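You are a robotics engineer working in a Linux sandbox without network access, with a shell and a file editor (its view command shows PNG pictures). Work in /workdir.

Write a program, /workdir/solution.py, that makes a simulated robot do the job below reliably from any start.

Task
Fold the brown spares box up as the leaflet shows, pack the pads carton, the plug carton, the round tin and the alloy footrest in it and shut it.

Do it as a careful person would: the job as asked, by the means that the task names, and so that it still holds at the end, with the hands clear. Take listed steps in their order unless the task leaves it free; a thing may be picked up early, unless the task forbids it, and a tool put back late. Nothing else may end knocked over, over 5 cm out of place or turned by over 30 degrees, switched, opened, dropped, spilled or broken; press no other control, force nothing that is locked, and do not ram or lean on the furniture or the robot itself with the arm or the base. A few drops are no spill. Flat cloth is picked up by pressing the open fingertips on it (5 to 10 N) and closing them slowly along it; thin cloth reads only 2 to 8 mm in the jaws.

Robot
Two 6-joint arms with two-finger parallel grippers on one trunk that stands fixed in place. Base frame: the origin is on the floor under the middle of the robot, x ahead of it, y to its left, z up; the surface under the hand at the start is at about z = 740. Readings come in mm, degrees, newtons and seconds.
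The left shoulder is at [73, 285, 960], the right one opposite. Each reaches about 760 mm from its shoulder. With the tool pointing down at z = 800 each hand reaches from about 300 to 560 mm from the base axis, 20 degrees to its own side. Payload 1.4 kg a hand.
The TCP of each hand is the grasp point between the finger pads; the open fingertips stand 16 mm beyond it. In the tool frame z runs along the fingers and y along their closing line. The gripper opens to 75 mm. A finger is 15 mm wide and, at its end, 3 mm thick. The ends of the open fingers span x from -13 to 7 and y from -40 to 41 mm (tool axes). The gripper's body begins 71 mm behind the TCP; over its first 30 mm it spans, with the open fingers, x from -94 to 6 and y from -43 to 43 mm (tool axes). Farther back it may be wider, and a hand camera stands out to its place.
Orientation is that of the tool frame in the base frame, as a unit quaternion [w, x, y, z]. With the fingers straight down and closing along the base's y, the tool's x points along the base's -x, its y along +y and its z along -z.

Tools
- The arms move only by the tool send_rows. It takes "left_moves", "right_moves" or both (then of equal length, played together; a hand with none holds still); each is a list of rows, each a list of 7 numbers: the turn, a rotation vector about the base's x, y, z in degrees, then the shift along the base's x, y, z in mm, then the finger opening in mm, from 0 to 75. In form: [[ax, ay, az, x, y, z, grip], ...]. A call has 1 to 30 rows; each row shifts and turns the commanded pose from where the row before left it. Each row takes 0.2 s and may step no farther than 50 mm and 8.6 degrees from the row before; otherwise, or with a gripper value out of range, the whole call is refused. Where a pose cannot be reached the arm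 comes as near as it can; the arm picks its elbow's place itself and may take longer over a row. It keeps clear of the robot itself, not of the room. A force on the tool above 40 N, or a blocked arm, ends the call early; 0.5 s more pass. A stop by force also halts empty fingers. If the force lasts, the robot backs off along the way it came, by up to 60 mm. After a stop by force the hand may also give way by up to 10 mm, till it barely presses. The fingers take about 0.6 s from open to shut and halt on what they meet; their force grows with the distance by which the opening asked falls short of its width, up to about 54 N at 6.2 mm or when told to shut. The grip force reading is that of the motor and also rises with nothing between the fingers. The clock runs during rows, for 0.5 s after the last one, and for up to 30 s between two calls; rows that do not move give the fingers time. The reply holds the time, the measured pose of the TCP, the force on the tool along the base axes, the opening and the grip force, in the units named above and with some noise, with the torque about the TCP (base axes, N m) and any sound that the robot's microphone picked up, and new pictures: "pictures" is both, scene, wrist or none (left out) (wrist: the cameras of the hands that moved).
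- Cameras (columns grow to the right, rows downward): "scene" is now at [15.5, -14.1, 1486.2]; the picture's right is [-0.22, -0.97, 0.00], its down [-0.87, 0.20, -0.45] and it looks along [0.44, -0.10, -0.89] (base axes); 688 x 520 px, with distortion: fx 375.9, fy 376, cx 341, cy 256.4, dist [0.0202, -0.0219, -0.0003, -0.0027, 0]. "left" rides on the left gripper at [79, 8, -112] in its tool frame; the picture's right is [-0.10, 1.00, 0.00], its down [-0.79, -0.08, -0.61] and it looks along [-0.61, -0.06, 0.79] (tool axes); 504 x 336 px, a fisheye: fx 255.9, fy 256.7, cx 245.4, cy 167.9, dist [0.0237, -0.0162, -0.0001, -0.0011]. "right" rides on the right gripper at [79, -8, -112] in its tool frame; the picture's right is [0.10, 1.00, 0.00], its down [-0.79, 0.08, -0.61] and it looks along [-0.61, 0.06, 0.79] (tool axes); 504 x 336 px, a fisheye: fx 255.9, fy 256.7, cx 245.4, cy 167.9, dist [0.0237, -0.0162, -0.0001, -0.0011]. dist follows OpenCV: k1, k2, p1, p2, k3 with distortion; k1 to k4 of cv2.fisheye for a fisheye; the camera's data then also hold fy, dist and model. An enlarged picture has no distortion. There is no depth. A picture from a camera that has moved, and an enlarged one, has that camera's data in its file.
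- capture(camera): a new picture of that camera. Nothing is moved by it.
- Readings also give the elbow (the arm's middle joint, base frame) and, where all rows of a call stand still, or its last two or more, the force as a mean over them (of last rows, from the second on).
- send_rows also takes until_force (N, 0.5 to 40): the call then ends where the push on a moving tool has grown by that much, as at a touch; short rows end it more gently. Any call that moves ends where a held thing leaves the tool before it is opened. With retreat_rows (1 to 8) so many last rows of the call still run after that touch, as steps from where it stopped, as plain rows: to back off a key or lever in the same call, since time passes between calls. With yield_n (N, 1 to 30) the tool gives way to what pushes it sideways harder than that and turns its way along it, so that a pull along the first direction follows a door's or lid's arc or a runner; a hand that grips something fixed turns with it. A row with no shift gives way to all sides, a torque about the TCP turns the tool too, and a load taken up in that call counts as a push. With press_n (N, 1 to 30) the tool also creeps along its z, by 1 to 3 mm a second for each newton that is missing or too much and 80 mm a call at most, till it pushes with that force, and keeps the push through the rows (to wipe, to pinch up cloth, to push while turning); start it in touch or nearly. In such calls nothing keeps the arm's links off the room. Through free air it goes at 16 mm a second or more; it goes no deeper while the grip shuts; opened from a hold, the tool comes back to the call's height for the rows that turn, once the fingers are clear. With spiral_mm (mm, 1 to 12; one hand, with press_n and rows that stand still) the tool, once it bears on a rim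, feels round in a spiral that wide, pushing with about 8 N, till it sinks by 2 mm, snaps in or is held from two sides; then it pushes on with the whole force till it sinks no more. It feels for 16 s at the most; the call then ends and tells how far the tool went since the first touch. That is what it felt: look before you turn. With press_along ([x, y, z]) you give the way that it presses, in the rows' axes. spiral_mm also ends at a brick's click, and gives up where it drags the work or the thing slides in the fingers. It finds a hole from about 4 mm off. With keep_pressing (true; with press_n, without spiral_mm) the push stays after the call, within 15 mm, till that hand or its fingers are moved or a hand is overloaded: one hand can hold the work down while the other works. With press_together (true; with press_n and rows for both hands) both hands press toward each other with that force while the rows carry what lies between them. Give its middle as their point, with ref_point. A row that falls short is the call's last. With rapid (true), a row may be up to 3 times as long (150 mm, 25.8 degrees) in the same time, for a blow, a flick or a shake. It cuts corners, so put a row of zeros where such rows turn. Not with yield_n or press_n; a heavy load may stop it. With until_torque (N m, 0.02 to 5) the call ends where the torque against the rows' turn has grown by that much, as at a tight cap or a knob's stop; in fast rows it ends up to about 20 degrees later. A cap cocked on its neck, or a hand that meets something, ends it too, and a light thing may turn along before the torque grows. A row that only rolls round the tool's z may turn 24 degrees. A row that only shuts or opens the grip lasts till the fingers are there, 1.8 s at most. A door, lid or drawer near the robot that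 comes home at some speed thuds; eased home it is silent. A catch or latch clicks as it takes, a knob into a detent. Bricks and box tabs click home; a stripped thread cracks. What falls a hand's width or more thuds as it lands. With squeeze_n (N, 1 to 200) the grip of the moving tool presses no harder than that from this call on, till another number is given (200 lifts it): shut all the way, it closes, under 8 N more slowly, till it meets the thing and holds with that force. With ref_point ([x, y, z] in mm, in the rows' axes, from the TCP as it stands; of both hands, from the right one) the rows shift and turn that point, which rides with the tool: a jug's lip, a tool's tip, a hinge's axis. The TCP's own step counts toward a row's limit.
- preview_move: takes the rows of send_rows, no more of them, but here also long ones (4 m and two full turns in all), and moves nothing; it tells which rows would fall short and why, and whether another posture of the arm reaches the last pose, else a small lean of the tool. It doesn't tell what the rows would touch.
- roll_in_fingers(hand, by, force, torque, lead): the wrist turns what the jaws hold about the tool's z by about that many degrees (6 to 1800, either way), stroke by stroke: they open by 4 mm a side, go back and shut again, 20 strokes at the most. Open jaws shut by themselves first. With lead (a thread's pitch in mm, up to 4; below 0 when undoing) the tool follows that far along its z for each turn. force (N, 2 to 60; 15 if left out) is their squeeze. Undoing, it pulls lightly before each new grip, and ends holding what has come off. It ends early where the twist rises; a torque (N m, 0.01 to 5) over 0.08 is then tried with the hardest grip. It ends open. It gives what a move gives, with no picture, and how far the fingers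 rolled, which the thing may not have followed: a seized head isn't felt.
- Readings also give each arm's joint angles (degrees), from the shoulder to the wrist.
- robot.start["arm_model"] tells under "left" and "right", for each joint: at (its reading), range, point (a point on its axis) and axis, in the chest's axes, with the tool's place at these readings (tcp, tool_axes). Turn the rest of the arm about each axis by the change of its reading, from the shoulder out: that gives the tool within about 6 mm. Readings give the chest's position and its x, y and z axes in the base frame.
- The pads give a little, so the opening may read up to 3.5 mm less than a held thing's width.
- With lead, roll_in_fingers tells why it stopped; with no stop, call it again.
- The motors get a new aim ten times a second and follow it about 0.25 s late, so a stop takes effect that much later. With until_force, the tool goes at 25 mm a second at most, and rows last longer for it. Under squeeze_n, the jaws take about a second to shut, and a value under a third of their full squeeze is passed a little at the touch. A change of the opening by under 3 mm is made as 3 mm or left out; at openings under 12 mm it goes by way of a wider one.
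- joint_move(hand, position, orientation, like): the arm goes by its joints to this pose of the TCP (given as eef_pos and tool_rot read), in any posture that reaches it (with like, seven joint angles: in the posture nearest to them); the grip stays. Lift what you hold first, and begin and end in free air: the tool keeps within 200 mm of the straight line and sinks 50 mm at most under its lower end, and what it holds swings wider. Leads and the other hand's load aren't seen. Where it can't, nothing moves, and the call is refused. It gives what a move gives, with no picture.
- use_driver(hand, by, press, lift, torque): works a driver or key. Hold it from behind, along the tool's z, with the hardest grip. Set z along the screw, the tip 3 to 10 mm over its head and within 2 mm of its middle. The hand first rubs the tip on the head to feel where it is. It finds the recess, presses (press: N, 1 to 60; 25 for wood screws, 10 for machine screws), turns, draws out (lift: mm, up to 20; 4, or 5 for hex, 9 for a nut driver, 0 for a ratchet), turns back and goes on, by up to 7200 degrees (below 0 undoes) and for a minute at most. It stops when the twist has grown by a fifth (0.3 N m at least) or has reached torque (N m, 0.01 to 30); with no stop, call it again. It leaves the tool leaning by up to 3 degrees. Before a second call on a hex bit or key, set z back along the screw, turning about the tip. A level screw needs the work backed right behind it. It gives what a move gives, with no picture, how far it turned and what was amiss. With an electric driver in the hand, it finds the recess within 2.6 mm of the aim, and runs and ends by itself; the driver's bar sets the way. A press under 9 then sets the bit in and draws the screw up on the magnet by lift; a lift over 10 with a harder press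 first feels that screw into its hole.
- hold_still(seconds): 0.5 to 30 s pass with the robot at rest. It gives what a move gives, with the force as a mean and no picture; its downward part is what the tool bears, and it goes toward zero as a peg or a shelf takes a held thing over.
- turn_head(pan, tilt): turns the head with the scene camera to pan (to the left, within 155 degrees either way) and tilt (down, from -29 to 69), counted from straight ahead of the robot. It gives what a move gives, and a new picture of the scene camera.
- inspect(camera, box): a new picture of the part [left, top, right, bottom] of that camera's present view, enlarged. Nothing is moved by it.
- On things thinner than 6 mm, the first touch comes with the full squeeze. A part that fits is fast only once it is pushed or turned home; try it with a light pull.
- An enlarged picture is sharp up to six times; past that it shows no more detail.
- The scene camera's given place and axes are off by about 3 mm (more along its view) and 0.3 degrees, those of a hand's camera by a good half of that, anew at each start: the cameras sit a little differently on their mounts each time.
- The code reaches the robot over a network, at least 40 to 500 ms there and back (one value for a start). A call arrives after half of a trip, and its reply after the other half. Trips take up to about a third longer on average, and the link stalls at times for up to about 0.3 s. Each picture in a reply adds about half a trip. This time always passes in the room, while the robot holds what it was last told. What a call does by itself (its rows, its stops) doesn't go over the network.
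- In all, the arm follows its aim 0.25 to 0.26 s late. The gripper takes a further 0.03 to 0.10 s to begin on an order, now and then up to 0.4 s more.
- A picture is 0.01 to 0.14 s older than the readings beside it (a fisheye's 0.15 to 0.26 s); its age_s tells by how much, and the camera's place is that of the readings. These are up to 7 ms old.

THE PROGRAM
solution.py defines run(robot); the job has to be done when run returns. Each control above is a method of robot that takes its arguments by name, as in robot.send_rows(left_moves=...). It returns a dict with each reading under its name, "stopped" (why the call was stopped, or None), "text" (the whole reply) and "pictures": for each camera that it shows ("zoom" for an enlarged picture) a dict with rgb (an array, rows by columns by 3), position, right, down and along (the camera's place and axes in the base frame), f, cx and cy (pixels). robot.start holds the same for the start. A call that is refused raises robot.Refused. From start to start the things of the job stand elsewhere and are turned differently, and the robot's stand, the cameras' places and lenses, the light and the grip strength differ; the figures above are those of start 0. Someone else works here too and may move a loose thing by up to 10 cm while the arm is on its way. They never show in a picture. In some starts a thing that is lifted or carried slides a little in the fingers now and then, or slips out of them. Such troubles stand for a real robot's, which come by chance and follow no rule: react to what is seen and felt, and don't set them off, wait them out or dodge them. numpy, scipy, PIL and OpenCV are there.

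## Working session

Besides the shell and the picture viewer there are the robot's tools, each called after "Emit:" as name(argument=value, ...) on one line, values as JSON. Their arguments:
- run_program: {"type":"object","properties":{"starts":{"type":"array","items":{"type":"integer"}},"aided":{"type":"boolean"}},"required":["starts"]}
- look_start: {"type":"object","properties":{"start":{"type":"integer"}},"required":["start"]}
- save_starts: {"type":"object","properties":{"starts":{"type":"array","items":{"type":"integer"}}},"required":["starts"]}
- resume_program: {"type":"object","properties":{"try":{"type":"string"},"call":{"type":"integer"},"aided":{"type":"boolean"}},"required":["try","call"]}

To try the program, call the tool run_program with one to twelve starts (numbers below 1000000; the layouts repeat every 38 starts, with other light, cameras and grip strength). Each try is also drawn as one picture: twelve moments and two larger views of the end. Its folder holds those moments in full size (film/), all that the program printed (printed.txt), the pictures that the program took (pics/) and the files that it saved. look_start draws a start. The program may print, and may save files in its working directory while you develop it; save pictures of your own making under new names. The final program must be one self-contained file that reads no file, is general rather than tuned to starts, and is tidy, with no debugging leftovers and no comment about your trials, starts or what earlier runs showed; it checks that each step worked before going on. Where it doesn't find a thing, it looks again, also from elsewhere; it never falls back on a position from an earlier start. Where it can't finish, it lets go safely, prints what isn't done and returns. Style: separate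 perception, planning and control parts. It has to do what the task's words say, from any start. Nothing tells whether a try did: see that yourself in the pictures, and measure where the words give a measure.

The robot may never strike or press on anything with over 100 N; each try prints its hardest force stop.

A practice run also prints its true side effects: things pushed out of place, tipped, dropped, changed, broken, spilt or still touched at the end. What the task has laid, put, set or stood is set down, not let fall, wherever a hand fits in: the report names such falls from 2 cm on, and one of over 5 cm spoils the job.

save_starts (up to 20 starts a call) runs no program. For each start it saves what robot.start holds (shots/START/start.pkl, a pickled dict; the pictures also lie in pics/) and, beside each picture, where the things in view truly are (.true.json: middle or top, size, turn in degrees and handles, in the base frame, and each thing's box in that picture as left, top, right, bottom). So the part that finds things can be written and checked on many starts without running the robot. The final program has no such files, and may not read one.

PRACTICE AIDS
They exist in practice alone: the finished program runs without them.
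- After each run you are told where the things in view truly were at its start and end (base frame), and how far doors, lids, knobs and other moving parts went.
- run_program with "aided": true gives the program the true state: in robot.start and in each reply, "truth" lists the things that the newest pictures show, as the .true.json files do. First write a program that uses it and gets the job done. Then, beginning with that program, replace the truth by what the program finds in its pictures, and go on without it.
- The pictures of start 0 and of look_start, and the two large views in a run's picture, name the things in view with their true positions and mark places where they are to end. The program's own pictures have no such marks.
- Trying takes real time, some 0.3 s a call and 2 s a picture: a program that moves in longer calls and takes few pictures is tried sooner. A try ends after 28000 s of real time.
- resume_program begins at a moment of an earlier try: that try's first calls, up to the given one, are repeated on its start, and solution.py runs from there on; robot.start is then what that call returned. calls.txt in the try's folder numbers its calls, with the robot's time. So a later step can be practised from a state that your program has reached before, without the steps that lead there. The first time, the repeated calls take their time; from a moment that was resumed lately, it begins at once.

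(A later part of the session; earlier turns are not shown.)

```bash
cd /workdir && cat lib/h_fold.py exp/e10.py exp/common.py tmp/build.sh tmp/lg.sh
```

```text
# ======================================================================
# The job: folding
# ======================================================================

class Folder(Worker):
    """Folds the blank up."""

    def stroke(self, arm, jaw, inset, start, lean, press):
        """The inner fingertip stands on the neighbour panel, the outer pad closes on the panel's edge, and the hand
        rolls inward over its heel. Returns whether the edge is still on the pad, or None after a stop."""
        span = jaw.span(0, inset, start)
        stop = self.rig.move(arm, jaw.standing(-3, inset, arm.grip, press, wait=0.8, both=True),
                             jaw.standing(-3, inset, span, press, grip=span - 22, wait=0.8, both=True),
                             jaw.standing(-3, inset, span, press, wait=0.6, both=True), squeeze_n=16)
        tell(self.rig, " shut %.0f" % press, arm, jaw.frame, jaw.heel(arm.opening))  # dev
        if not stop:
            spans = [(a, jaw.span(a, inset, start)) for a in np.linspace(-3, lean, int(lean / 4) + 1)[1:]]
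            stop = self.rig.move(arm, *[jaw.standing(a, inset, span, press * (1 - a / 170), grip=span - 24, inward=2)
                                        for a, span in spans], speed=100)
            tell(self.rig, " lever %d %.0f" % spans[-1], arm, jaw.frame, jaw.heel(arm.opening))  # dev
        return None if stop else arm.opening > arm.grip + 2.5

    def pinch(self, arm, jaw, inset, lean):
        """At a stroke's end, shut the jaws on the panel, which bends it past upright. Returns whether they got it."""
        path = zip(np.linspace(inset, 7, 9), np.linspace(arm.opening - 8, 0, 9), np.linspace(14, 9, 9))
        self.rig.move(arm, *[jaw.standing(lean, u, max(g, 3), force, grip=g) for u, g, force in path],
                      jaw.standing(lean, 7, 3, 9, wait=0.8), squeeze_n=45)
        tell(self.rig, " pinch", arm, jaw.frame, jaw.heel(arm.opening))  # dev
        return arm.opening < 10

    def lever(self, arm, jaw, start, lean, pinch):
        """Stand across the crease and work the panel up. Returns the angle that it is likely to keep."""
        wide = min(75.0, jaw.depth + 27)
        inset = wide - jaw.depth - 5
        self.rig.move(arm, jaw.standing(-3, inset, wide, height=60, grip=wide), jaw.standing(-3, inset, wide, height=10), speed=110)
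        press = self.bear_down(arm, lambda force: jaw.standing(-3, inset, wide, force, wait=0.4, both=True), 22)
        for _ in range(3):
            reach = min(lean, 30) if start < 5 else lean
            held = self.stroke(arm, jaw, inset, start + 4 * (start > 0), reach, press)
            if held is None:
                break
            if held and pinch and start >= 5:
                if self.pinch(arm, jaw, inset, lean):
                    inset, wide, start = 7, 45, 0.57 * (lean + 76)
                    break
                inset = 10
            start = max(start, 0.57 * (reach - 4) if held else 5.0)
            if (held and not pinch) or arm.push[2] == 0:
                break
            self.rig.move(arm, jaw.standing(reach, inset, wide, 12, grip=wide, wait=0.8),
                          jaw.standing(-3, inset, wide, 12, both=True), speed=130)
        now, press = np.degrees(np.arcsin(jaw.frame[:3, 0] @ arm.goal[:3, 2])), min(10.0, -arm.push[2])
        self.rig.move(arm, jaw.standing(now, inset, wide, press, grip=wide, wait=0.8),
                      jaw.standing(min(now, 10), inset, wide, height=8), jaw.standing(0, inset + 4, wide, height=30),
                      jaw.standing(0, 30, 75, height=75, grip=75), speed=130, free=True, squeeze_n=200)
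        return start

    def crease(self, arm, name, along, camera, place, tilt=0.0, lean=54, enough=55):
        """Lever a flat panel up till it keeps the angle enough."""
        for _ in range(5):
            self.bring(*place, 18)
            self.park(self.rig.other(arm))
            jaw = Straddle(self.box, name, along, camera, tilt)
            self.travel(arm, jaw.standing(0, 30, 75, height=75).pose, 75)
            self.look(arm)
            jaw = Straddle(self.box, name, along, camera, tilt)
            kept = self.lever(arm, jaw, self.box[name], jaw.greatest_lean(arm, lean), enough > 20)
            tell(self.rig, name)  # dev
            self.eyes.touched()
            self.look(arm, **{name: (0, 90)})
            if kept >= enough and self.box[name] >= enough - 15:
                return
        raise Failure("the %s panel does not stay up" % name)

    def tuck_ears(self, arm, names, spot, lean):
        """One hand holds the floor down while the other sweeps two ears in."""
        holder = self.rig.other(arm)
        self.travel(arm, self.box.pose @ hand(0, (90 * holder.side, 35), (0, 190 * arm.side, 110)), 0)
        self.hold(holder, self.box.pose @ hand(0, (90 * arm.side, lean), (*spot, CARD)))
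        for name in names:
            def merit(path):
                margin = min(arm.margin(step.pose) for step in path)
                around = holder.hulls(holder.goal, 0) + self.box.slabs(set(PANELS) - {name, "floor"})
                return min(margin, *(clearance(arm.hulls(step.pose, 0)[2:], around) for step in path[::2]))
            camera = max((150, 180, 210, 240, 270), key=lambda c: merit(ear_path(self.box, name, -c * arm.side)))
            log("  camera", camera, [round(merit(ear_path(self.box, name, -c * arm.side))) for c in (150, 180, 210, 240, 270)])  # dev
            self.travel(arm, ear_path(self.box, name, -camera * arm.side)[0].pose)
            self.look(arm)
            path = ear_path(self.box, name, -camera * arm.side)
            self.work(arm, path[:-3], 100)
            tell(self.rig, " swept " + name, arm, self.box.pose)  # dev
            self.work(arm, path[-3:], 130)
            tell(self.rig, " left " + name)  # dev
            self.eyes.box = self.box.changed(**{name: 80.0})

    def roll_front(self, arm):
        """Raise the front wall, roll its top and inner wall over the ears and squeeze the tabs home."""
        self.travel(arm, front_path(self.box)[0].pose, 0)
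        self.look(arm)
        path = front_path(self.box)
        jaw = Straddle(self.box, "front", 0, -X)  # dev
        for part in (path[:3], path[3:5], path[5:8], path[8:10], path[10:12], path[12:14], path[14:]):
            self.work(arm, part, 70)
            tell(self.rig, " roll", arm, jaw.frame, jaw.heel(arm.opening))  # dev
        self.rig.robot.capture(camera="left")  # dev
def place(job, x, y):
    job.find_box(); job.survey(job.left); job.bring(x, y); job.park(job.left); job.survey(job.right); job.park(job.right)
def run(robot):
    job = restore(robot) if CK else Folder(Counted(robot))
    L, R = job.left, job.right
    def stage(n): 
        if getattr(job, 'stage', 0) < n: job.stage = n; return True
    if stage(1): place(job, 385, 105); checkpoint('placed', job)
    if stage(2):
        job.crease(L, 'far', 35, Y, (380, 110)); job.crease(L, 'near', 30, Y, (394, 110), 20); checkpoint('sides', job)
    if stage(3):
        job.crease(R, 'inner', 0, -X, (380, 85), 10, 30, 10); checkpoint('inner', job)
    if stage(4):
        job.tuck_ears(L, ('near_back', 'far_back'), (-20, -65), 25); job.lift_off(R); checkpoint('back_ears', job)
    if stage(5):
        job.tuck_ears(R, ('far_front', 'near_front'), (-20, 58), 15); checkpoint('front_ears', job)
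    if stage(6):
        job.roll_front(R); checkpoint('front', job)


# ---------------------------------------------------------------- development helpers
import json, time
np.set_printoptions(linewidth=220, suppress=True, precision=1)
LOGF = open('log.txt', 'w')
SHORT = {'left side':'near','right side':'far','left front ear':'near_front','right front ear':'far_front','left back ear':'near_back','right back ear':'far_back','front wall':'front','wall top':'top','inner wall':'inner','back wall':'back','lid':'lid','lid flap':'flap','left lid wing':'near_wing','right lid wing':'far_wing'}
def log(*a):
    LOGF.write(' '.join(str(x) for x in a) + '\n'); LOGF.flush()
def truth_of(reply):
    t = reply.get('truth') or []
    if isinstance(t, dict): t = t.get('things', [])
    out = {}
    for x in t:
        n = x['name']
        if n == 'brown spares box': out['box'] = (*x['centre'], x['yaw'], x['tilt'])
        elif n[17:] in SHORT and abs(x['now']) > 1.9: out[SHORT[n[17:]]] = x['now']
    return out
LAST = {}
def tell(rig, tag, arm=None, ref=None, at=(1.5, 0, 16)):
    s = f"[{rig.reply.get('t')}] {tag}"
    if arm is not None and arm.name + '_moment' in rig.reply:
        dq = arm.kin.solve(arm.aim)[0] - arm.q; J = arm.kin.jacobian(arm.q)
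        tau = -(np.degrees(J[:3].T @ arm.force) / 1000 + J[3:].T @ vec(*rig.reply[arm.name + '_moment']))
        with open('joints.txt', 'a') as f: f.write('%-22s dq %s tau %s lead %s trim %s\n' % (tag, dq.round(1), np.array2string(tau, precision=2), arm.lead.round(1), arm.trim.round(1)))
    if arm is not None:
        ref = inverse(ref) if ref is not None else np.eye(4)
        tip = apply(ref @ arm.pose, at)
        s += f" {arm.name[0]} g {arm.opening} gF {rig.reply.get(arm.name + '_finger_force'):.0f} tip {tip.round()} off {(tip - apply(ref @ arm.goal, at)).round()} rot {rotvec(arm.pose[:3, :3] @ arm.goal[:3, :3].T).round()} F {arm.force.round()} lag %.0f/%.0f" % distance(arm.aim, arm.kin.forward(arm.q))
    T = truth_of(rig.reply); now = {k: T.get(k, 0) for k in list(T) + list(LAST)} if T else {}
    new = {k: v for k, v in now.items() if np.abs(np.subtract(v, LAST.get(k, 0))).max() > 1.01}; LAST.update(new)
    if rig.reply.get('stopped'):
        with open('stops.txt', 'a') as f: f.write(tag + '\n' + rig.reply['text'][:1500] + '\n')
    text = rig.reply.get('text') or ''; k = text.lower().find('sound')
    log(s.replace('. ', ' ').replace('.]', ']').replace('  ', ' '), '|', ' '.join(f'{k}={v:.0f}' if k != 'box' else '(%d %d %d %d %d)' % v for k, v in new.items()), (rig.reply.get('stopped') or '').split(' (the read')[0].split('; the comm')[0].replace('stopped in ', 'STOP ').replace('the force on the tool passed its limit at', 'F').replace('the arm was ', ''), text[k:k + 80].split('\n')[0] if k >= 0 else '')
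def seen(eyes, arm, ok, names=()):
    b = eyes.box; T = truth_of(eyes.rig.reply)
    log('   look', arm.name[0], ok, 'n', eyes.fit.count, 'sup %.2f' % eyes.fit.support, 'miss', getattr(arm.error, 'miss', np.zeros(1)).round(), 'box %.0f %.0f %.1f' % (b['x'], b['y'], b['yaw']), ' '.join('%s %.0f(%.0f)' % (k, b[k], T.get(k, 0)) for k in names))

import pickle, base64, io, zlib, os
class Counted:
    def __init__(self, robot, calls=0): self._r, self.calls, self.start, self.Refused = robot, calls, robot.start, robot.Refused
    def __getattr__(self, name):
        f = getattr(self._r, name)
        def g(*a, **k):
            self.calls += 1
            return f(*a, **k)
        return g
def _flat(o, seen):
    if isinstance(o, Counted): return ('@robot',)
    if type(o).__name__ in ('function', 'Fit'): return None
    if isinstance(o, np.ndarray): return None if o.size > 50000 else o
    if globals().get(type(o).__name__) is type(o):
        if id(o) in seen: return ('@ref', id(o))
        seen.add(id(o)); return ('@obj', id(o), type(o).__name__, _flat(o.__dict__, seen))
    if isinstance(o, dict): return {k: _flat(v, seen) for k, v in o.items()}
    if isinstance(o, (list, tuple)): return type(o)(_flat(v, seen) for v in o)
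    return o
def _unflat(o, seen, robot):
    if isinstance(o, tuple) and o and isinstance(o[0], str) and o[0][:1] == '@':
        if o[0] == '@robot': return robot
        if o[0] == '@ref': return seen[o[1]]
        x = seen[o[1]] = object.__new__(globals()[o[2]]); x.__dict__.update(_unflat(o[3], seen, robot)); return x
    if isinstance(o, dict): return {k: _unflat(v, seen, robot) for k, v in o.items()}
    if isinstance(o, (list, tuple)): return type(o)(_unflat(v, seen, robot) for v in o)
    return o
def checkpoint(name, job):
    robot = job.rig.robot
    open(f'ck_{name}_{robot.calls}.pkl', 'wb').write(pickle.dumps((robot.calls, _flat(job, set())))); log('CHECKPOINT', name, robot.calls)
def restore(robot):
    robot = Counted(robot)
    robot.calls, job = pickle.loads(zlib.decompress(base64.b64decode(CK)))
    job = _unflat(job, {}, robot)
    job.rig.take(robot.capture(camera='scene'))
    return job
CK = None
def peek(job, cam, point, half=22):
    """zoom of a wrist camera round a world point"""
    v = View(dict(job.rig.robot.start['pictures'][cam.name])) if cam.name in job.rig.robot.start.get('pictures', {}) else None
    c = apply(inverse(cam.pose @ cam.mount), point); r = np.hypot(*c[:2]); t = np.arctan2(r, c[2])
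    px = vec(250, 168) + 256 * t * c[:2] / r
    job.rig.robot.inspect(camera=cam.name, box=[int(np.clip(px[0] - 1.5 * half, 0, 503 - 3 * half)), int(np.clip(px[1] - half, 0, 335 - 2 * half)), int(np.clip(px[0] + 1.5 * half, 3 * half, 503)), int(np.clip(px[1] + half, 2 * half, 335))])
#!/bin/bash
# usage: build.sh experiment.py [checkpoint.pkl]
cd /workdir; cat lib/[a-h]_*.py exp/common.py $1 > solution.py
if [ -n "$2" ]; then python3 -c "
import base64,zlib,sys
print('CK =',repr(base64.b64encode(zlib.compress(open('$2','rb').read())).decode()))" >> solution.py; fi
python3 -m py_compile solution.py
#!/bin/bash
# usage: lg.sh RUN [grep -v pattern]
for d in /workdir/runs/$(printf %03d $((10#${1%%_*})))_*${2}; do echo "== $d"; grep -v "${3:-^   look}" $d/log.txt | cut -c1-170; grep -A12 Traceback $d/printed.txt | tail -6; done
```

Emit:
run_program(starts=[15,23], aided=true)

```text
start 15: the program ran to its end; ended at 405 s after 179 calls; force stops 0; side effects: spares box is still touched; spares box right front ear is still touched; picture: runs/034_start15/film.png
truly, at the start (base frame, mm): brown spares box middle [415.0, 91.0, 741.0], turned -2.0 degrees; pads carton middle [313.0, -242.0, 750.0], turned 144.0 degrees; brown spares box inside top [415.0, 92.0, 743.0], turned -2.0 degrees; plug carton middle [372.0, -407.0, 750.0], turned 125.0 degrees; round tin middle [613.0, -305.0, 750.0], turned -178.0 degrees; alloy footrest middle [423.0, -274.0, 750.0], turned 144.0 degrees; brown spares box left front ear middle [294.0, -19.0, 741.0], turned to -0.0 degrees (shut 90.0, open 0.0); brown spares box left side middle [297.0, 94.0, 741.0], turned to 0.0 degrees (shut 90.0, open 0.0); brown spares box front wall middle [412.0, -23.0,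 741.0], turned to -0.0 degrees (shut 90.0, open 0.0); brown spares box wall top middle [411.0, -52.0, 741.0], turned to -0.0 degrees (shut 90.0, open 0.0); brown spares box inner wall middle [410.0, -82.0, 741.0], turned to -0.0 degrees (shut 90.0, open 0.0); brown spares box left back ear middle [300.0, 206.0, 741.0], turned to 0.0 degrees (shut 90.0, open 0.0); brown spares box back wall middle [418.0, 204.0, 741.0], turned to -0.0 degrees (shut 90.0, open 0.0); brown spares box right front ear middle [530.0, -25.0, 741.0], turned to -0.0 degrees (shut 90.0, open 0.0); brown spares box right side middle [533.0, 87.0, 741.0], turned to 0.0 degrees (shut 90.0, open 0.0); brown spares box left lid wing middle [313.0, 318.0, 741.0], turned to 0.0 degrees (shut 90.0, open 0.0)
truly, at the end (base frame, mm): brown spares box middle [378.0, 90.0, 741.0], turned 1.0 degrees; pads carton middle [313.0, -242.0, 750.0], turned 144.0 degrees; brown spares box inside top [378.0, 91.0, 743.0], turned 1.0 degrees; plug carton middle [372.0, -407.0, 750.0], turned 125.0 degrees; round tin middle [613.0, -305.0, 750.0], turned -178.0 degrees; alloy footrest middle [423.0, -274.0, 750.0], turned 144.0 degrees; brown spares box front wall middle [380.0, -24.0, 742.0], turned to 0.0 degrees (shut 90.0, open 0.0); brown spares box back wall middle [377.0, 203.0, 742.0], turned to 0.2 degrees (shut 90.0, open 0.0); brown spares box wall top middle [381.0, -54.0, 742.0], turned to -0.3 degrees (shut 90.0, open 0.0); brown spares box right front ear middle [455.0, 11.0, 777.0], turned to 95.9 degrees (shut 90.0, open 0.0); brown spares box left back ear middle [271.0, 200.0, 764.0], turned to -1.4 degrees (shut 90.0, open 0.0); brown spares box inner wall middle [381.0, -83.0, 744.0], turned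 to 5.8 degrees (shut 90.0, open 0.0); brown spares box left side middle [273.0, 88.0, 764.0], turned to 58.7 degrees (shut 90.0, open 0.0); brown spares box left front ear middle [274.0, -25.0, 764.0], turned to -1.4 degrees (shut 90.0, open 0.0); brown spares box right back ear middle [452.0, 175.0, 777.0], turned to 88.6 degrees (shut 90.0, open 0.0); brown spares box right side middle [480.0, 91.0, 766.0], turned to 66.9 degrees (shut 90.0, open 0.0)
truly, parts that move: brown spares box left front ear turns from 90 (shut) to 0 (open) degrees: -0 at the start, -5.2 to 0.3 on the way, -1.4 at the end; brown spares box left side turns from 90 (shut) to 0 (open) degrees: 0 at the start, 0 to 138.3 on the way, 58.7 at the end; brown spares box front wall turns from 90 (shut) to 0 (open) degrees: -0 at the start, -0.1 to 0.4 on the way, 0 at the end; brown spares box wall top turns from 90 (shut) to 0 (open) degrees: -0 at the start, -2.1 to 10.8 on the way, -0.3 at the end; brown spares box inner wall turns from 90 (shut) to 0 (open) degrees: -0 at the start, -0.1 to 25.2 on the way, 5.8 at the end; brown spares box left back ear turns from 90 (shut) to 0 (open) degrees: 0 at the start, -5.3 to 0.3 on the way, -1.4 at the end; brown spares box back wall turns from 90 (shut) to 0 (open) degrees: -0 at the start, -0 to 0.9 on the way, 0.2 at the end; brown spares box right front ear turns from 90 (shut) to 0 (open) degrees: -0 at the start, -8 to 172 on the way, 95.9 at the end

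start 23: the program crashed; ended at 312 s after 115 calls; force stops 0; side effects: none; picture: runs/034_start23/film.png
truly, at the start (base frame, mm): brown spares box middle [452.0, 61.0, 741.0], turned -5.0 degrees; pads carton middle [259.0, -254.0, 750.0], turned 86.0 degrees; brown spares box inside top [452.0, 62.0, 743.0], turned -5.0 degrees; plug carton middle [587.0, -304.0, 750.0], turned -89.0 degrees; round tin middle [416.0, -264.0, 750.0], turned -146.0 degrees; alloy footrest middle [343.0, -297.0, 750.0], turned -91.0 degrees; brown spares box left front ear middle [325.0, -42.0, 741.0], turned to -0.0 degrees (shut 90.0, open 0.0); brown spares box left side middle [334.0, 70.0, 741.0], turned to 0.0 degrees (shut 90.0, open 0.0); brown spares box front wall middle [443.0, -52.0, 741.0], turned to -0.0 degrees (shut 90.0, open 0.0); brown spares box wall top middle [440.0, -82.0, 741.0], turned to -0.0 degrees (shut 90.0, open 0.0); brown spares box left back ear middle [344.0, 182.0, 741.0], turned to 0.0 degrees (shut 90.0, open 0.0); brown spares box inner wall middle [438.0, -111.0, 741.0], turned to -0.0 degrees (shut 90.0, open 0.0); brown spares box back wall middle [461.0, 173.0, 741.0], turned to -0.0 degrees (shut 90.0, open 0.0); brown spares box right front ear middle [560.0, -61.0, 741.0], turned to -0.0 degrees (shut 90.0, open 0.0); brown spares box right side middle [570.0, 51.0, 741.0], turned to 0.0 degrees (shut 90.0, open 0.0); brown spares box left lid wing middle [363.0, 293.0, 741.0], turned to 0.0 degrees (shut 90.0, open 0.0)
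truly, at the end (base frame, mm): brown spares box middle [411.0, 108.0, 741.0], turned -8.0 degrees; pads carton middle [259.0, -254.0, 750.0], turned 86.0 degrees; brown spares box inside top [411.0, 110.0, 743.0], turned -8.0 degrees; plug carton middle [587.0, -304.0, 750.0], turned -89.0 degrees; round tin middle [416.0, -264.0, 750.0], turned -146.0 degrees; alloy footrest middle [343.0, -297.0, 750.0], turned -91.0 degrees; brown spares box left side middle [308.0, 123.0, 765.0], turned to 62.5 degrees (shut 90.0, open 0.0); brown spares box left back ear middle [324.0, 234.0, 765.0], turned to 0.2 degrees (shut 90.0, open 0.0); brown spares box left front ear middle [292.0, 11.0, 765.0], turned to 0.2 degrees (shut 90.0, open 0.0); brown spares box back wall middle [427.0, 220.0, 742.0], turned to 0.0 degrees (shut 90.0, open 0.0); brown spares box front wall middle [395.0, -4.0, 742.0], turned to 0.1 degrees (shut 90.0, open 0.0); brown spares box left lid wing middle [336.0, 346.0, 742.0], turned to 0.2 degrees (shut 90.0, open 0.0); brown spares box right side middle [507.0, 94.0, 767.0], turned to 76.9 degrees (shut 90.0, open 0.0); brown spares box wall top middle [390.0, -34.0, 742.0], turned to 0.0 degrees (shut 90.0, open 0.0); brown spares box right back ear middle [525.0, 206.0, 767.0], turned to -3.3 degrees (shut 90.0, open 0.0); brown spares box lid middle [442.0, 327.0, 742.0], turned to -0.0 degrees (shut 90.0, open 0.0)
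truly, parts that move: brown spares box left front ear turns from 90 (shut) to 0 (open) degrees: -0 at the start, -0 to 0.3 on the way, 0.2 at the end; brown spares box left side turns from 90 (shut) to 0 (open) degrees: 0 at the start, 0 to 120.4 on the way, 62.5 at the end; brown spares box front wall turns from 90 (shut) to 0 (open) degrees: -0 at the start, -0 to 0.2 on the way, 0.1 at the end; brown spares box wall top turns from 90 (shut) to 0 (open) degrees: -0 at the start, -0 to -0 on the way, 0 at the end; brown spares box left back ear turns from 90 (shut) to 0 (open) degrees: 0 at the start, 0 to 0.2 on the way, 0.2 at the end; brown spares box inner wall turns from 90 (shut) to 0 (open) degrees: -0 at the start, -0 to -0 on the way, -0 at the end; brown spares box back wall turns from 90 (shut) to 0 (open) degrees: -0 at the start, -0 to 0.2 on the way, 0 at the end; brown spares box right front ear turns from 90 (shut) to 0 (open) degrees: -0 at the start, -14.1 to -0 on the way, -3.2 at the end
Traceback (most recent call last):
  File "solution.py", line 1346, in run
    job.crease(L, 'far', 35, Y, (380, 110)); job.crease(L, 'near', 30, Y, (394, 110), 20); checkpoint('sides', job)
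                                             ~~~~~~~~~~^^^^^^^^^^^^^^^^^^^^^^^^^^^^^^^^^^
  File "solution.py", line 1222, in crease
    raise Failure("the %s panel does not stay up" % name)
<run_path>.Failure: the near panel does not stay up
```

```bash
cd /workdir && cat lib/c_vision.py
```

```text
# ======================================================================
# Perception: the box
# ======================================================================

def in_polygon(points, polygon):
    x, y = points[:, :1], points[:, 1:2]
    a, b = polygon, np.roll(polygon, -1, 0)
    dy = np.where(b[:, 1] == a[:, 1], 1e-9, b[:, 1] - a[:, 1])
    crossing = ((a[:, 1] > y) != (b[:, 1] > y)) & (x < a[:, 0] + (y - a[:, 1]) * (b[:, 0] - a[:, 0]) / dy)
    return crossing.sum(1) % 2 == 1


def cut_edges(spacing=4.0):
    """Points along the blank's cut edges: panel, place and outward normal."""
    rows = []
    loops = [(n, p.outline, set(p.creases) | {len(p.outline) - 1}, 1) for n, p in enumerate(PANELS.values())]
    loops += [(0, slot, set(), -1) for slot in SLOTS]
    for n, loop, skip, sense in loops:
        for k, (a, b) in enumerate(zip(loop, np.roll(loop, -1, 0))):
            length = np.linalg.norm(b - a)
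            if k in skip or length < 7:
                continue
            normal = vec(b[1] - a[1], a[0] - b[0]) / length
            if in_polygon(np.array([(a + b) / 2 + 0.1 * normal]), loop)[0]:
                normal = -normal
            for s in np.linspace(2.5, length - 2.5, int(length / spacing)):
                rows.append([n, *(a + (b - a) * s / length), *(sense * normal)])
    rows = np.array(rows)
    return rows[:, 0].astype(int), rows[:, 1:3], rows[:, 3:5]


EDGE_PANEL, EDGE_POINT, EDGE_NORMAL = cut_edges()


def cast(frames, eye, points):
    """For rays from the eye through the points: the first panel met (-1: none) and how far along (1: at the point)."""
    nearest, which = np.full(len(points), np.inf), np.full(len(points), -1)
    for n, (name, panel) in enumerate(PANELS.items()):
        back = inverse(frames[name])
        start, ends = apply(back, eye), apply(back, points)
        level = CARD if start[2] > CARD / 2 else 0.0
        share = (level - start[2]) / np.where(ends[:, 2] == start[2], 1e-9, ends[:, 2] - start[2])
        hits = start[:2] + share[:, None] * (ends[:, :2] - start[:2])
        met = (share > 0) & (share < nearest) & in_polygon(hits, panel.outline)
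        if panel.parent is None:
            met &= ~(in_polygon(hits, SLOTS[0]) | in_polygon(hits, SLOTS[1]))
        nearest[met], which[met] = share[met], n
    return which, nearest


def brownness(rgb):
    """High on the card, low on the bench, the robot and the leaflet."""
    r, g, b = cv2.split(cv2.GaussianBlur(rgb.astype(np.float32), (0, 0), 0.6))
    return (r - b) + 0.35 * g


def card_mask(rgb):
    r, g, b = cv2.split(cv2.GaussianBlur(rgb.astype(np.float32), (0, 0), 0.8))
    total = r + g + b + 20
    warm = (r - b) / total
    warm -= np.median(warm)
    return (warm > 0.055) & (g > 0.66 * r) & (g < 1.02 * r) & (b > 0.3 * g) & (total > 110)


def top_view(view, image, x_range, y_range, z, scale):
    """The picture laid onto a level plane: rows along x, columns along y, scale px per mm."""
    xs, ys = np.meshgrid(np.arange(*x_range, 1 / scale), np.arange(*y_range, 1 / scale), indexing="ij")
    pixels = view.project(np.stack([xs, ys, np.full_like(xs, z)], -1))
    return view.sample(image, pixels), view.inside(pixels)


PLATE_SHADOW = 200.0


def find_blank(view):
    """Match the flat blank's outline at every turn. Returns the Box and the share of it that looks like card."""
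    scale, x0, y0, half = 0.25, -300.0, -800.0, 100
    card, seen = top_view(view, card_mask(view.rgb).astype(np.float32), (x0, 1200), (y0, 1200), TABLE_Z + CARD, scale)
    seen[:int((PLATE_SHADOW - x0) * scale)] = False
    evidence = np.where(seen, 1.6 * card - 0.6, 0).astype(np.float32)
    best = None
    for yaw in np.arange(-180, 180, 2.0):
        shape = np.zeros((2 * half + 1, 2 * half + 1), np.float32)
        for panel in PANELS.values():
            corners = (panel.outline @ turn(Z, yaw)[:2, :2].T * scale + half)[:, ::-1]
            cv2.fillPoly(shape, [np.round(corners * 16).astype(np.int32)], 1.0, shift=4)
        rim = cv2.dilate(shape, np.ones((7, 7))) - shape
        scores = cv2.matchTemplate(evidence, shape - rim, cv2.TM_CCORR)
        _, score, _, (col, row) = cv2.minMaxLoc(scores)
        if best is None or score > best[0]:
            patch = np.s_[row:row + 2 * half + 1, col:col + 2 * half + 1]
            share = (card[patch] * seen[patch] * shape).sum() / shape.sum()
            best = score, Box(x0 + (row + half) / scale, y0 + (col + half) / scale, yaw), share
    return best[1:]


class Fit:
    """Fits the box's cut edges to a picture. free: the box's unknowns with their spreads;
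    camera: the spreads (mm, degrees) of the camera's own pose, if that is unknown too."""

    def __init__(self, view, box, free=None, camera=None, blocked=None, pivot=None, skip=()):
        self.view, self.start, self.blocked = view, box, blocked
        self.used = np.array([name not in skip for name in PANELS])[EDGE_PANEL]
        self.names = list(free or {})
        spreads = [free[name] for name in self.names]
        self.spreads = vec(*spreads, *(np.repeat(camera, 3) if camera else ()))
        self.values = np.zeros(len(self.spreads))
        self.pivot = view.pose[:3, 3] if pivot is None else pivot
        self.image = brownness(view.rgb)
        self.support, self.count, self.errors = 0.0, 0, self.spreads

    def unpack(self, values):
        box = self.start.changed(**{n: self.start[n] + v for n, v in zip(self.names, values)})
        rest = values[len(self.names):]
        if len(rest) == 0:
            return box, self.view.pose
        return box, frame(pos=rest[:3]) @ about(self.pivot, rest[3:], 1.0) @ self.view.pose

    @staticmethod
    def place(box, panels, points):
        frames = np.array(list(box.frames().values()))[panels]
        return np.einsum("nij,nj->ni", frames[:, :3, :3], points) + frames[:, :3, 3]

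    def outline(self, box, camera):
        """The edge points that show against the bench: panel, place on the blank, pixel, and normal in the picture."""
        frames, eye = box.frames(), camera[:3, 3]
        above = vec(*[apply(inverse(f), eye)[2] > CARD / 2 for f in frames.values()])
        local = np.c_[EDGE_POINT, CARD * above[EDGE_PANEL]]
        outward = np.c_[EDGE_NORMAL, np.zeros(len(local))]
        points = self.place(box, EDGE_PANEL, local)
        pixels = self.view.project(points, camera)
        along = self.view.project(self.place(box, EDGE_PANEL, local + np.cross(outward, Z)), camera) - pixels
        across = self.view.project(self.place(box, EDGE_PANEL, local + outward), camera) - pixels
        normals = along[:, ::-1] * (1, -1) / np.maximum(np.linalg.norm(along, axis=1, keepdims=True), 1e-6)
        width = (normals * across).sum(1)
        normals *= np.sign(width)[:, None]
        ok = self.used & self.view.inside(pixels, 4) & (np.abs(width) > 0.25 * np.linalg.norm(along, axis=1))
        ok &= cast(frames, eye, self.place(box, EDGE_PANEL, local - outward))[0] == EDGE_PANEL
        for step in (1.0, 4.0):
            ok &= cast(frames, eye, self.place(box, EDGE_PANEL, local + step * outward))[0] < 0
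        if self.blocked is not None:
            ok &= ~self.blocked(points, eye)
        return EDGE_PANEL[ok], local[ok], pixels[ok], normals[ok]

    def search(self, pixels, normals, reach):
        """Along each normal, the offset of the best step from card to bench, and its strength."""
        steps = np.arange(-reach - 2, reach + 2.01, 0.5)
        profile = self.view.sample(self.image, pixels[:, None] + steps[None, :, None] * normals[:, None])
        fall = profile[:, :-4] - profile[:, 4:]
        offsets = steps[2:-2]
        best = np.argmax((fall * np.exp(-0.5 * (offsets / (1.2 * reach)) ** 2))[:, 1:-1], axis=1) + 1
        rows = np.arange(len(best))
        left, mid, right = fall[rows, best - 1], fall[rows, best], fall[rows, best + 1]
        shift = np.clip((left - right) / np.minimum(2 * (left - 2 * mid + right), -1e-6), -1, 1)
        return offsets[best] + 0.5 * shift, mid

    def locate(self, shift, angle):
        """The slide of the box on the bench, within these bounds, that lays its outline best on the picture's edges."""
        panels, local, pixels, normals = self.outline(self.start, self.view.pose)
        if len(panels) < 8:
            return np.eye(4)
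        points, centre = self.place(self.start, panels, local), self.start.pose[:3, 3]
        width = 5.0 * self.view.focal[0] / np.median(np.linalg.norm(points - self.view.pose[:3, 3], axis=1))
        image = cv2.GaussianBlur(self.image, (0, 0), 0.3 * width)
        steps = np.arange(-shift, shift + 1, 4.0)
        slides = np.array([(x, y, 0) for x in steps for y in steps])
        best = None
        for yaw in np.arange(-angle, angle + 0.1, 1.5):
            pixels = self.view.project(apply(about(centre, Z, yaw), points[::2]) + slides[:, None])
            fall = self.view.sample(image, pixels - width * normals[::2]) - self.view.sample(image, pixels + width * normals[::2])
            scores = (np.clip(fall, -10, 25) * self.view.inside(pixels, 2)).mean(1) - 0.01 * np.linalg.norm(slides, axis=1)
            if best is None or scores.max() > best[0]:
                best = scores.max(), frame(pos=slides[scores.argmax()]) @ about(centre, Z, yaw)
        return best[1]

    def scan(self, name, angles):
        """The fold of one crease at which the edges that hang on it fit best."""
        box, camera = self.unpack(self.values)
        self.used = np.isin(EDGE_PANEL, [list(PANELS).index(n) for n in carried(name)])
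        scores = []
        for angle in angles:
            _, _, pixels, normals = self.outline(box.changed(**{name: angle}), camera)
            strength = self.search(pixels, normals, 2.5)[1] if len(pixels) else np.zeros(0)
            scores.append(np.clip(strength - 8, -8, 20).sum())
        return float(angles[np.argmax(scores)])

    def run(self, reach):
        """Refine, starting with a search of reach pixels to either side."""
        while True:
            box, camera = self.unpack(self.values)
            panels, local, pixels, normals = self.outline(box, camera)
            if len(panels) < 8:
                self.support, self.count = 0.0, 0
                break
            offsets, strength = self.search(pixels, normals, reach)
            strong = strength > max(6.0, 0.25 * np.percentile(strength, 80))
            slopes = []
            for nudge in 0.05 * np.eye(len(self.values)):
                other, eye = self.unpack(self.values + nudge)
                slopes.append(((self.view.project(self.place(other, panels, local), eye) - pixels) * normals).sum(1))
            slopes, step = np.array(slopes).T / 0.05, np.zeros(len(self.values))
            for width in (0.6, 0.35, 0.25, 0.25):
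                misses = offsets - slopes @ step
                weights = strong / (1 + (misses / (width * reach)) ** 2) ** 2 / max(1.0, 0.25 * reach) ** 2
                normal = slopes.T @ (weights[:, None] * slopes) + np.diag(self.spreads ** -2.0)
                step = np.linalg.solve(normal, slopes.T @ (weights * offsets) - self.values / self.spreads ** 2)
            self.values = self.values + step
            self.cov = np.linalg.inv(normal)
            self.errors = np.sqrt(np.diag(self.cov))
            self.good = strong & (np.abs(offsets - slopes @ step) < 1.5)
            self.panels, self.pixels = panels, pixels + offsets[:, None] * normals
            self.support, self.count = self.good.mean(), int(self.good.sum())
            if reach <= 3:
                break
            reach = max(3.0, 0.65 * reach)
        self.box, self.camera = self.unpack(self.values)
        return self
```

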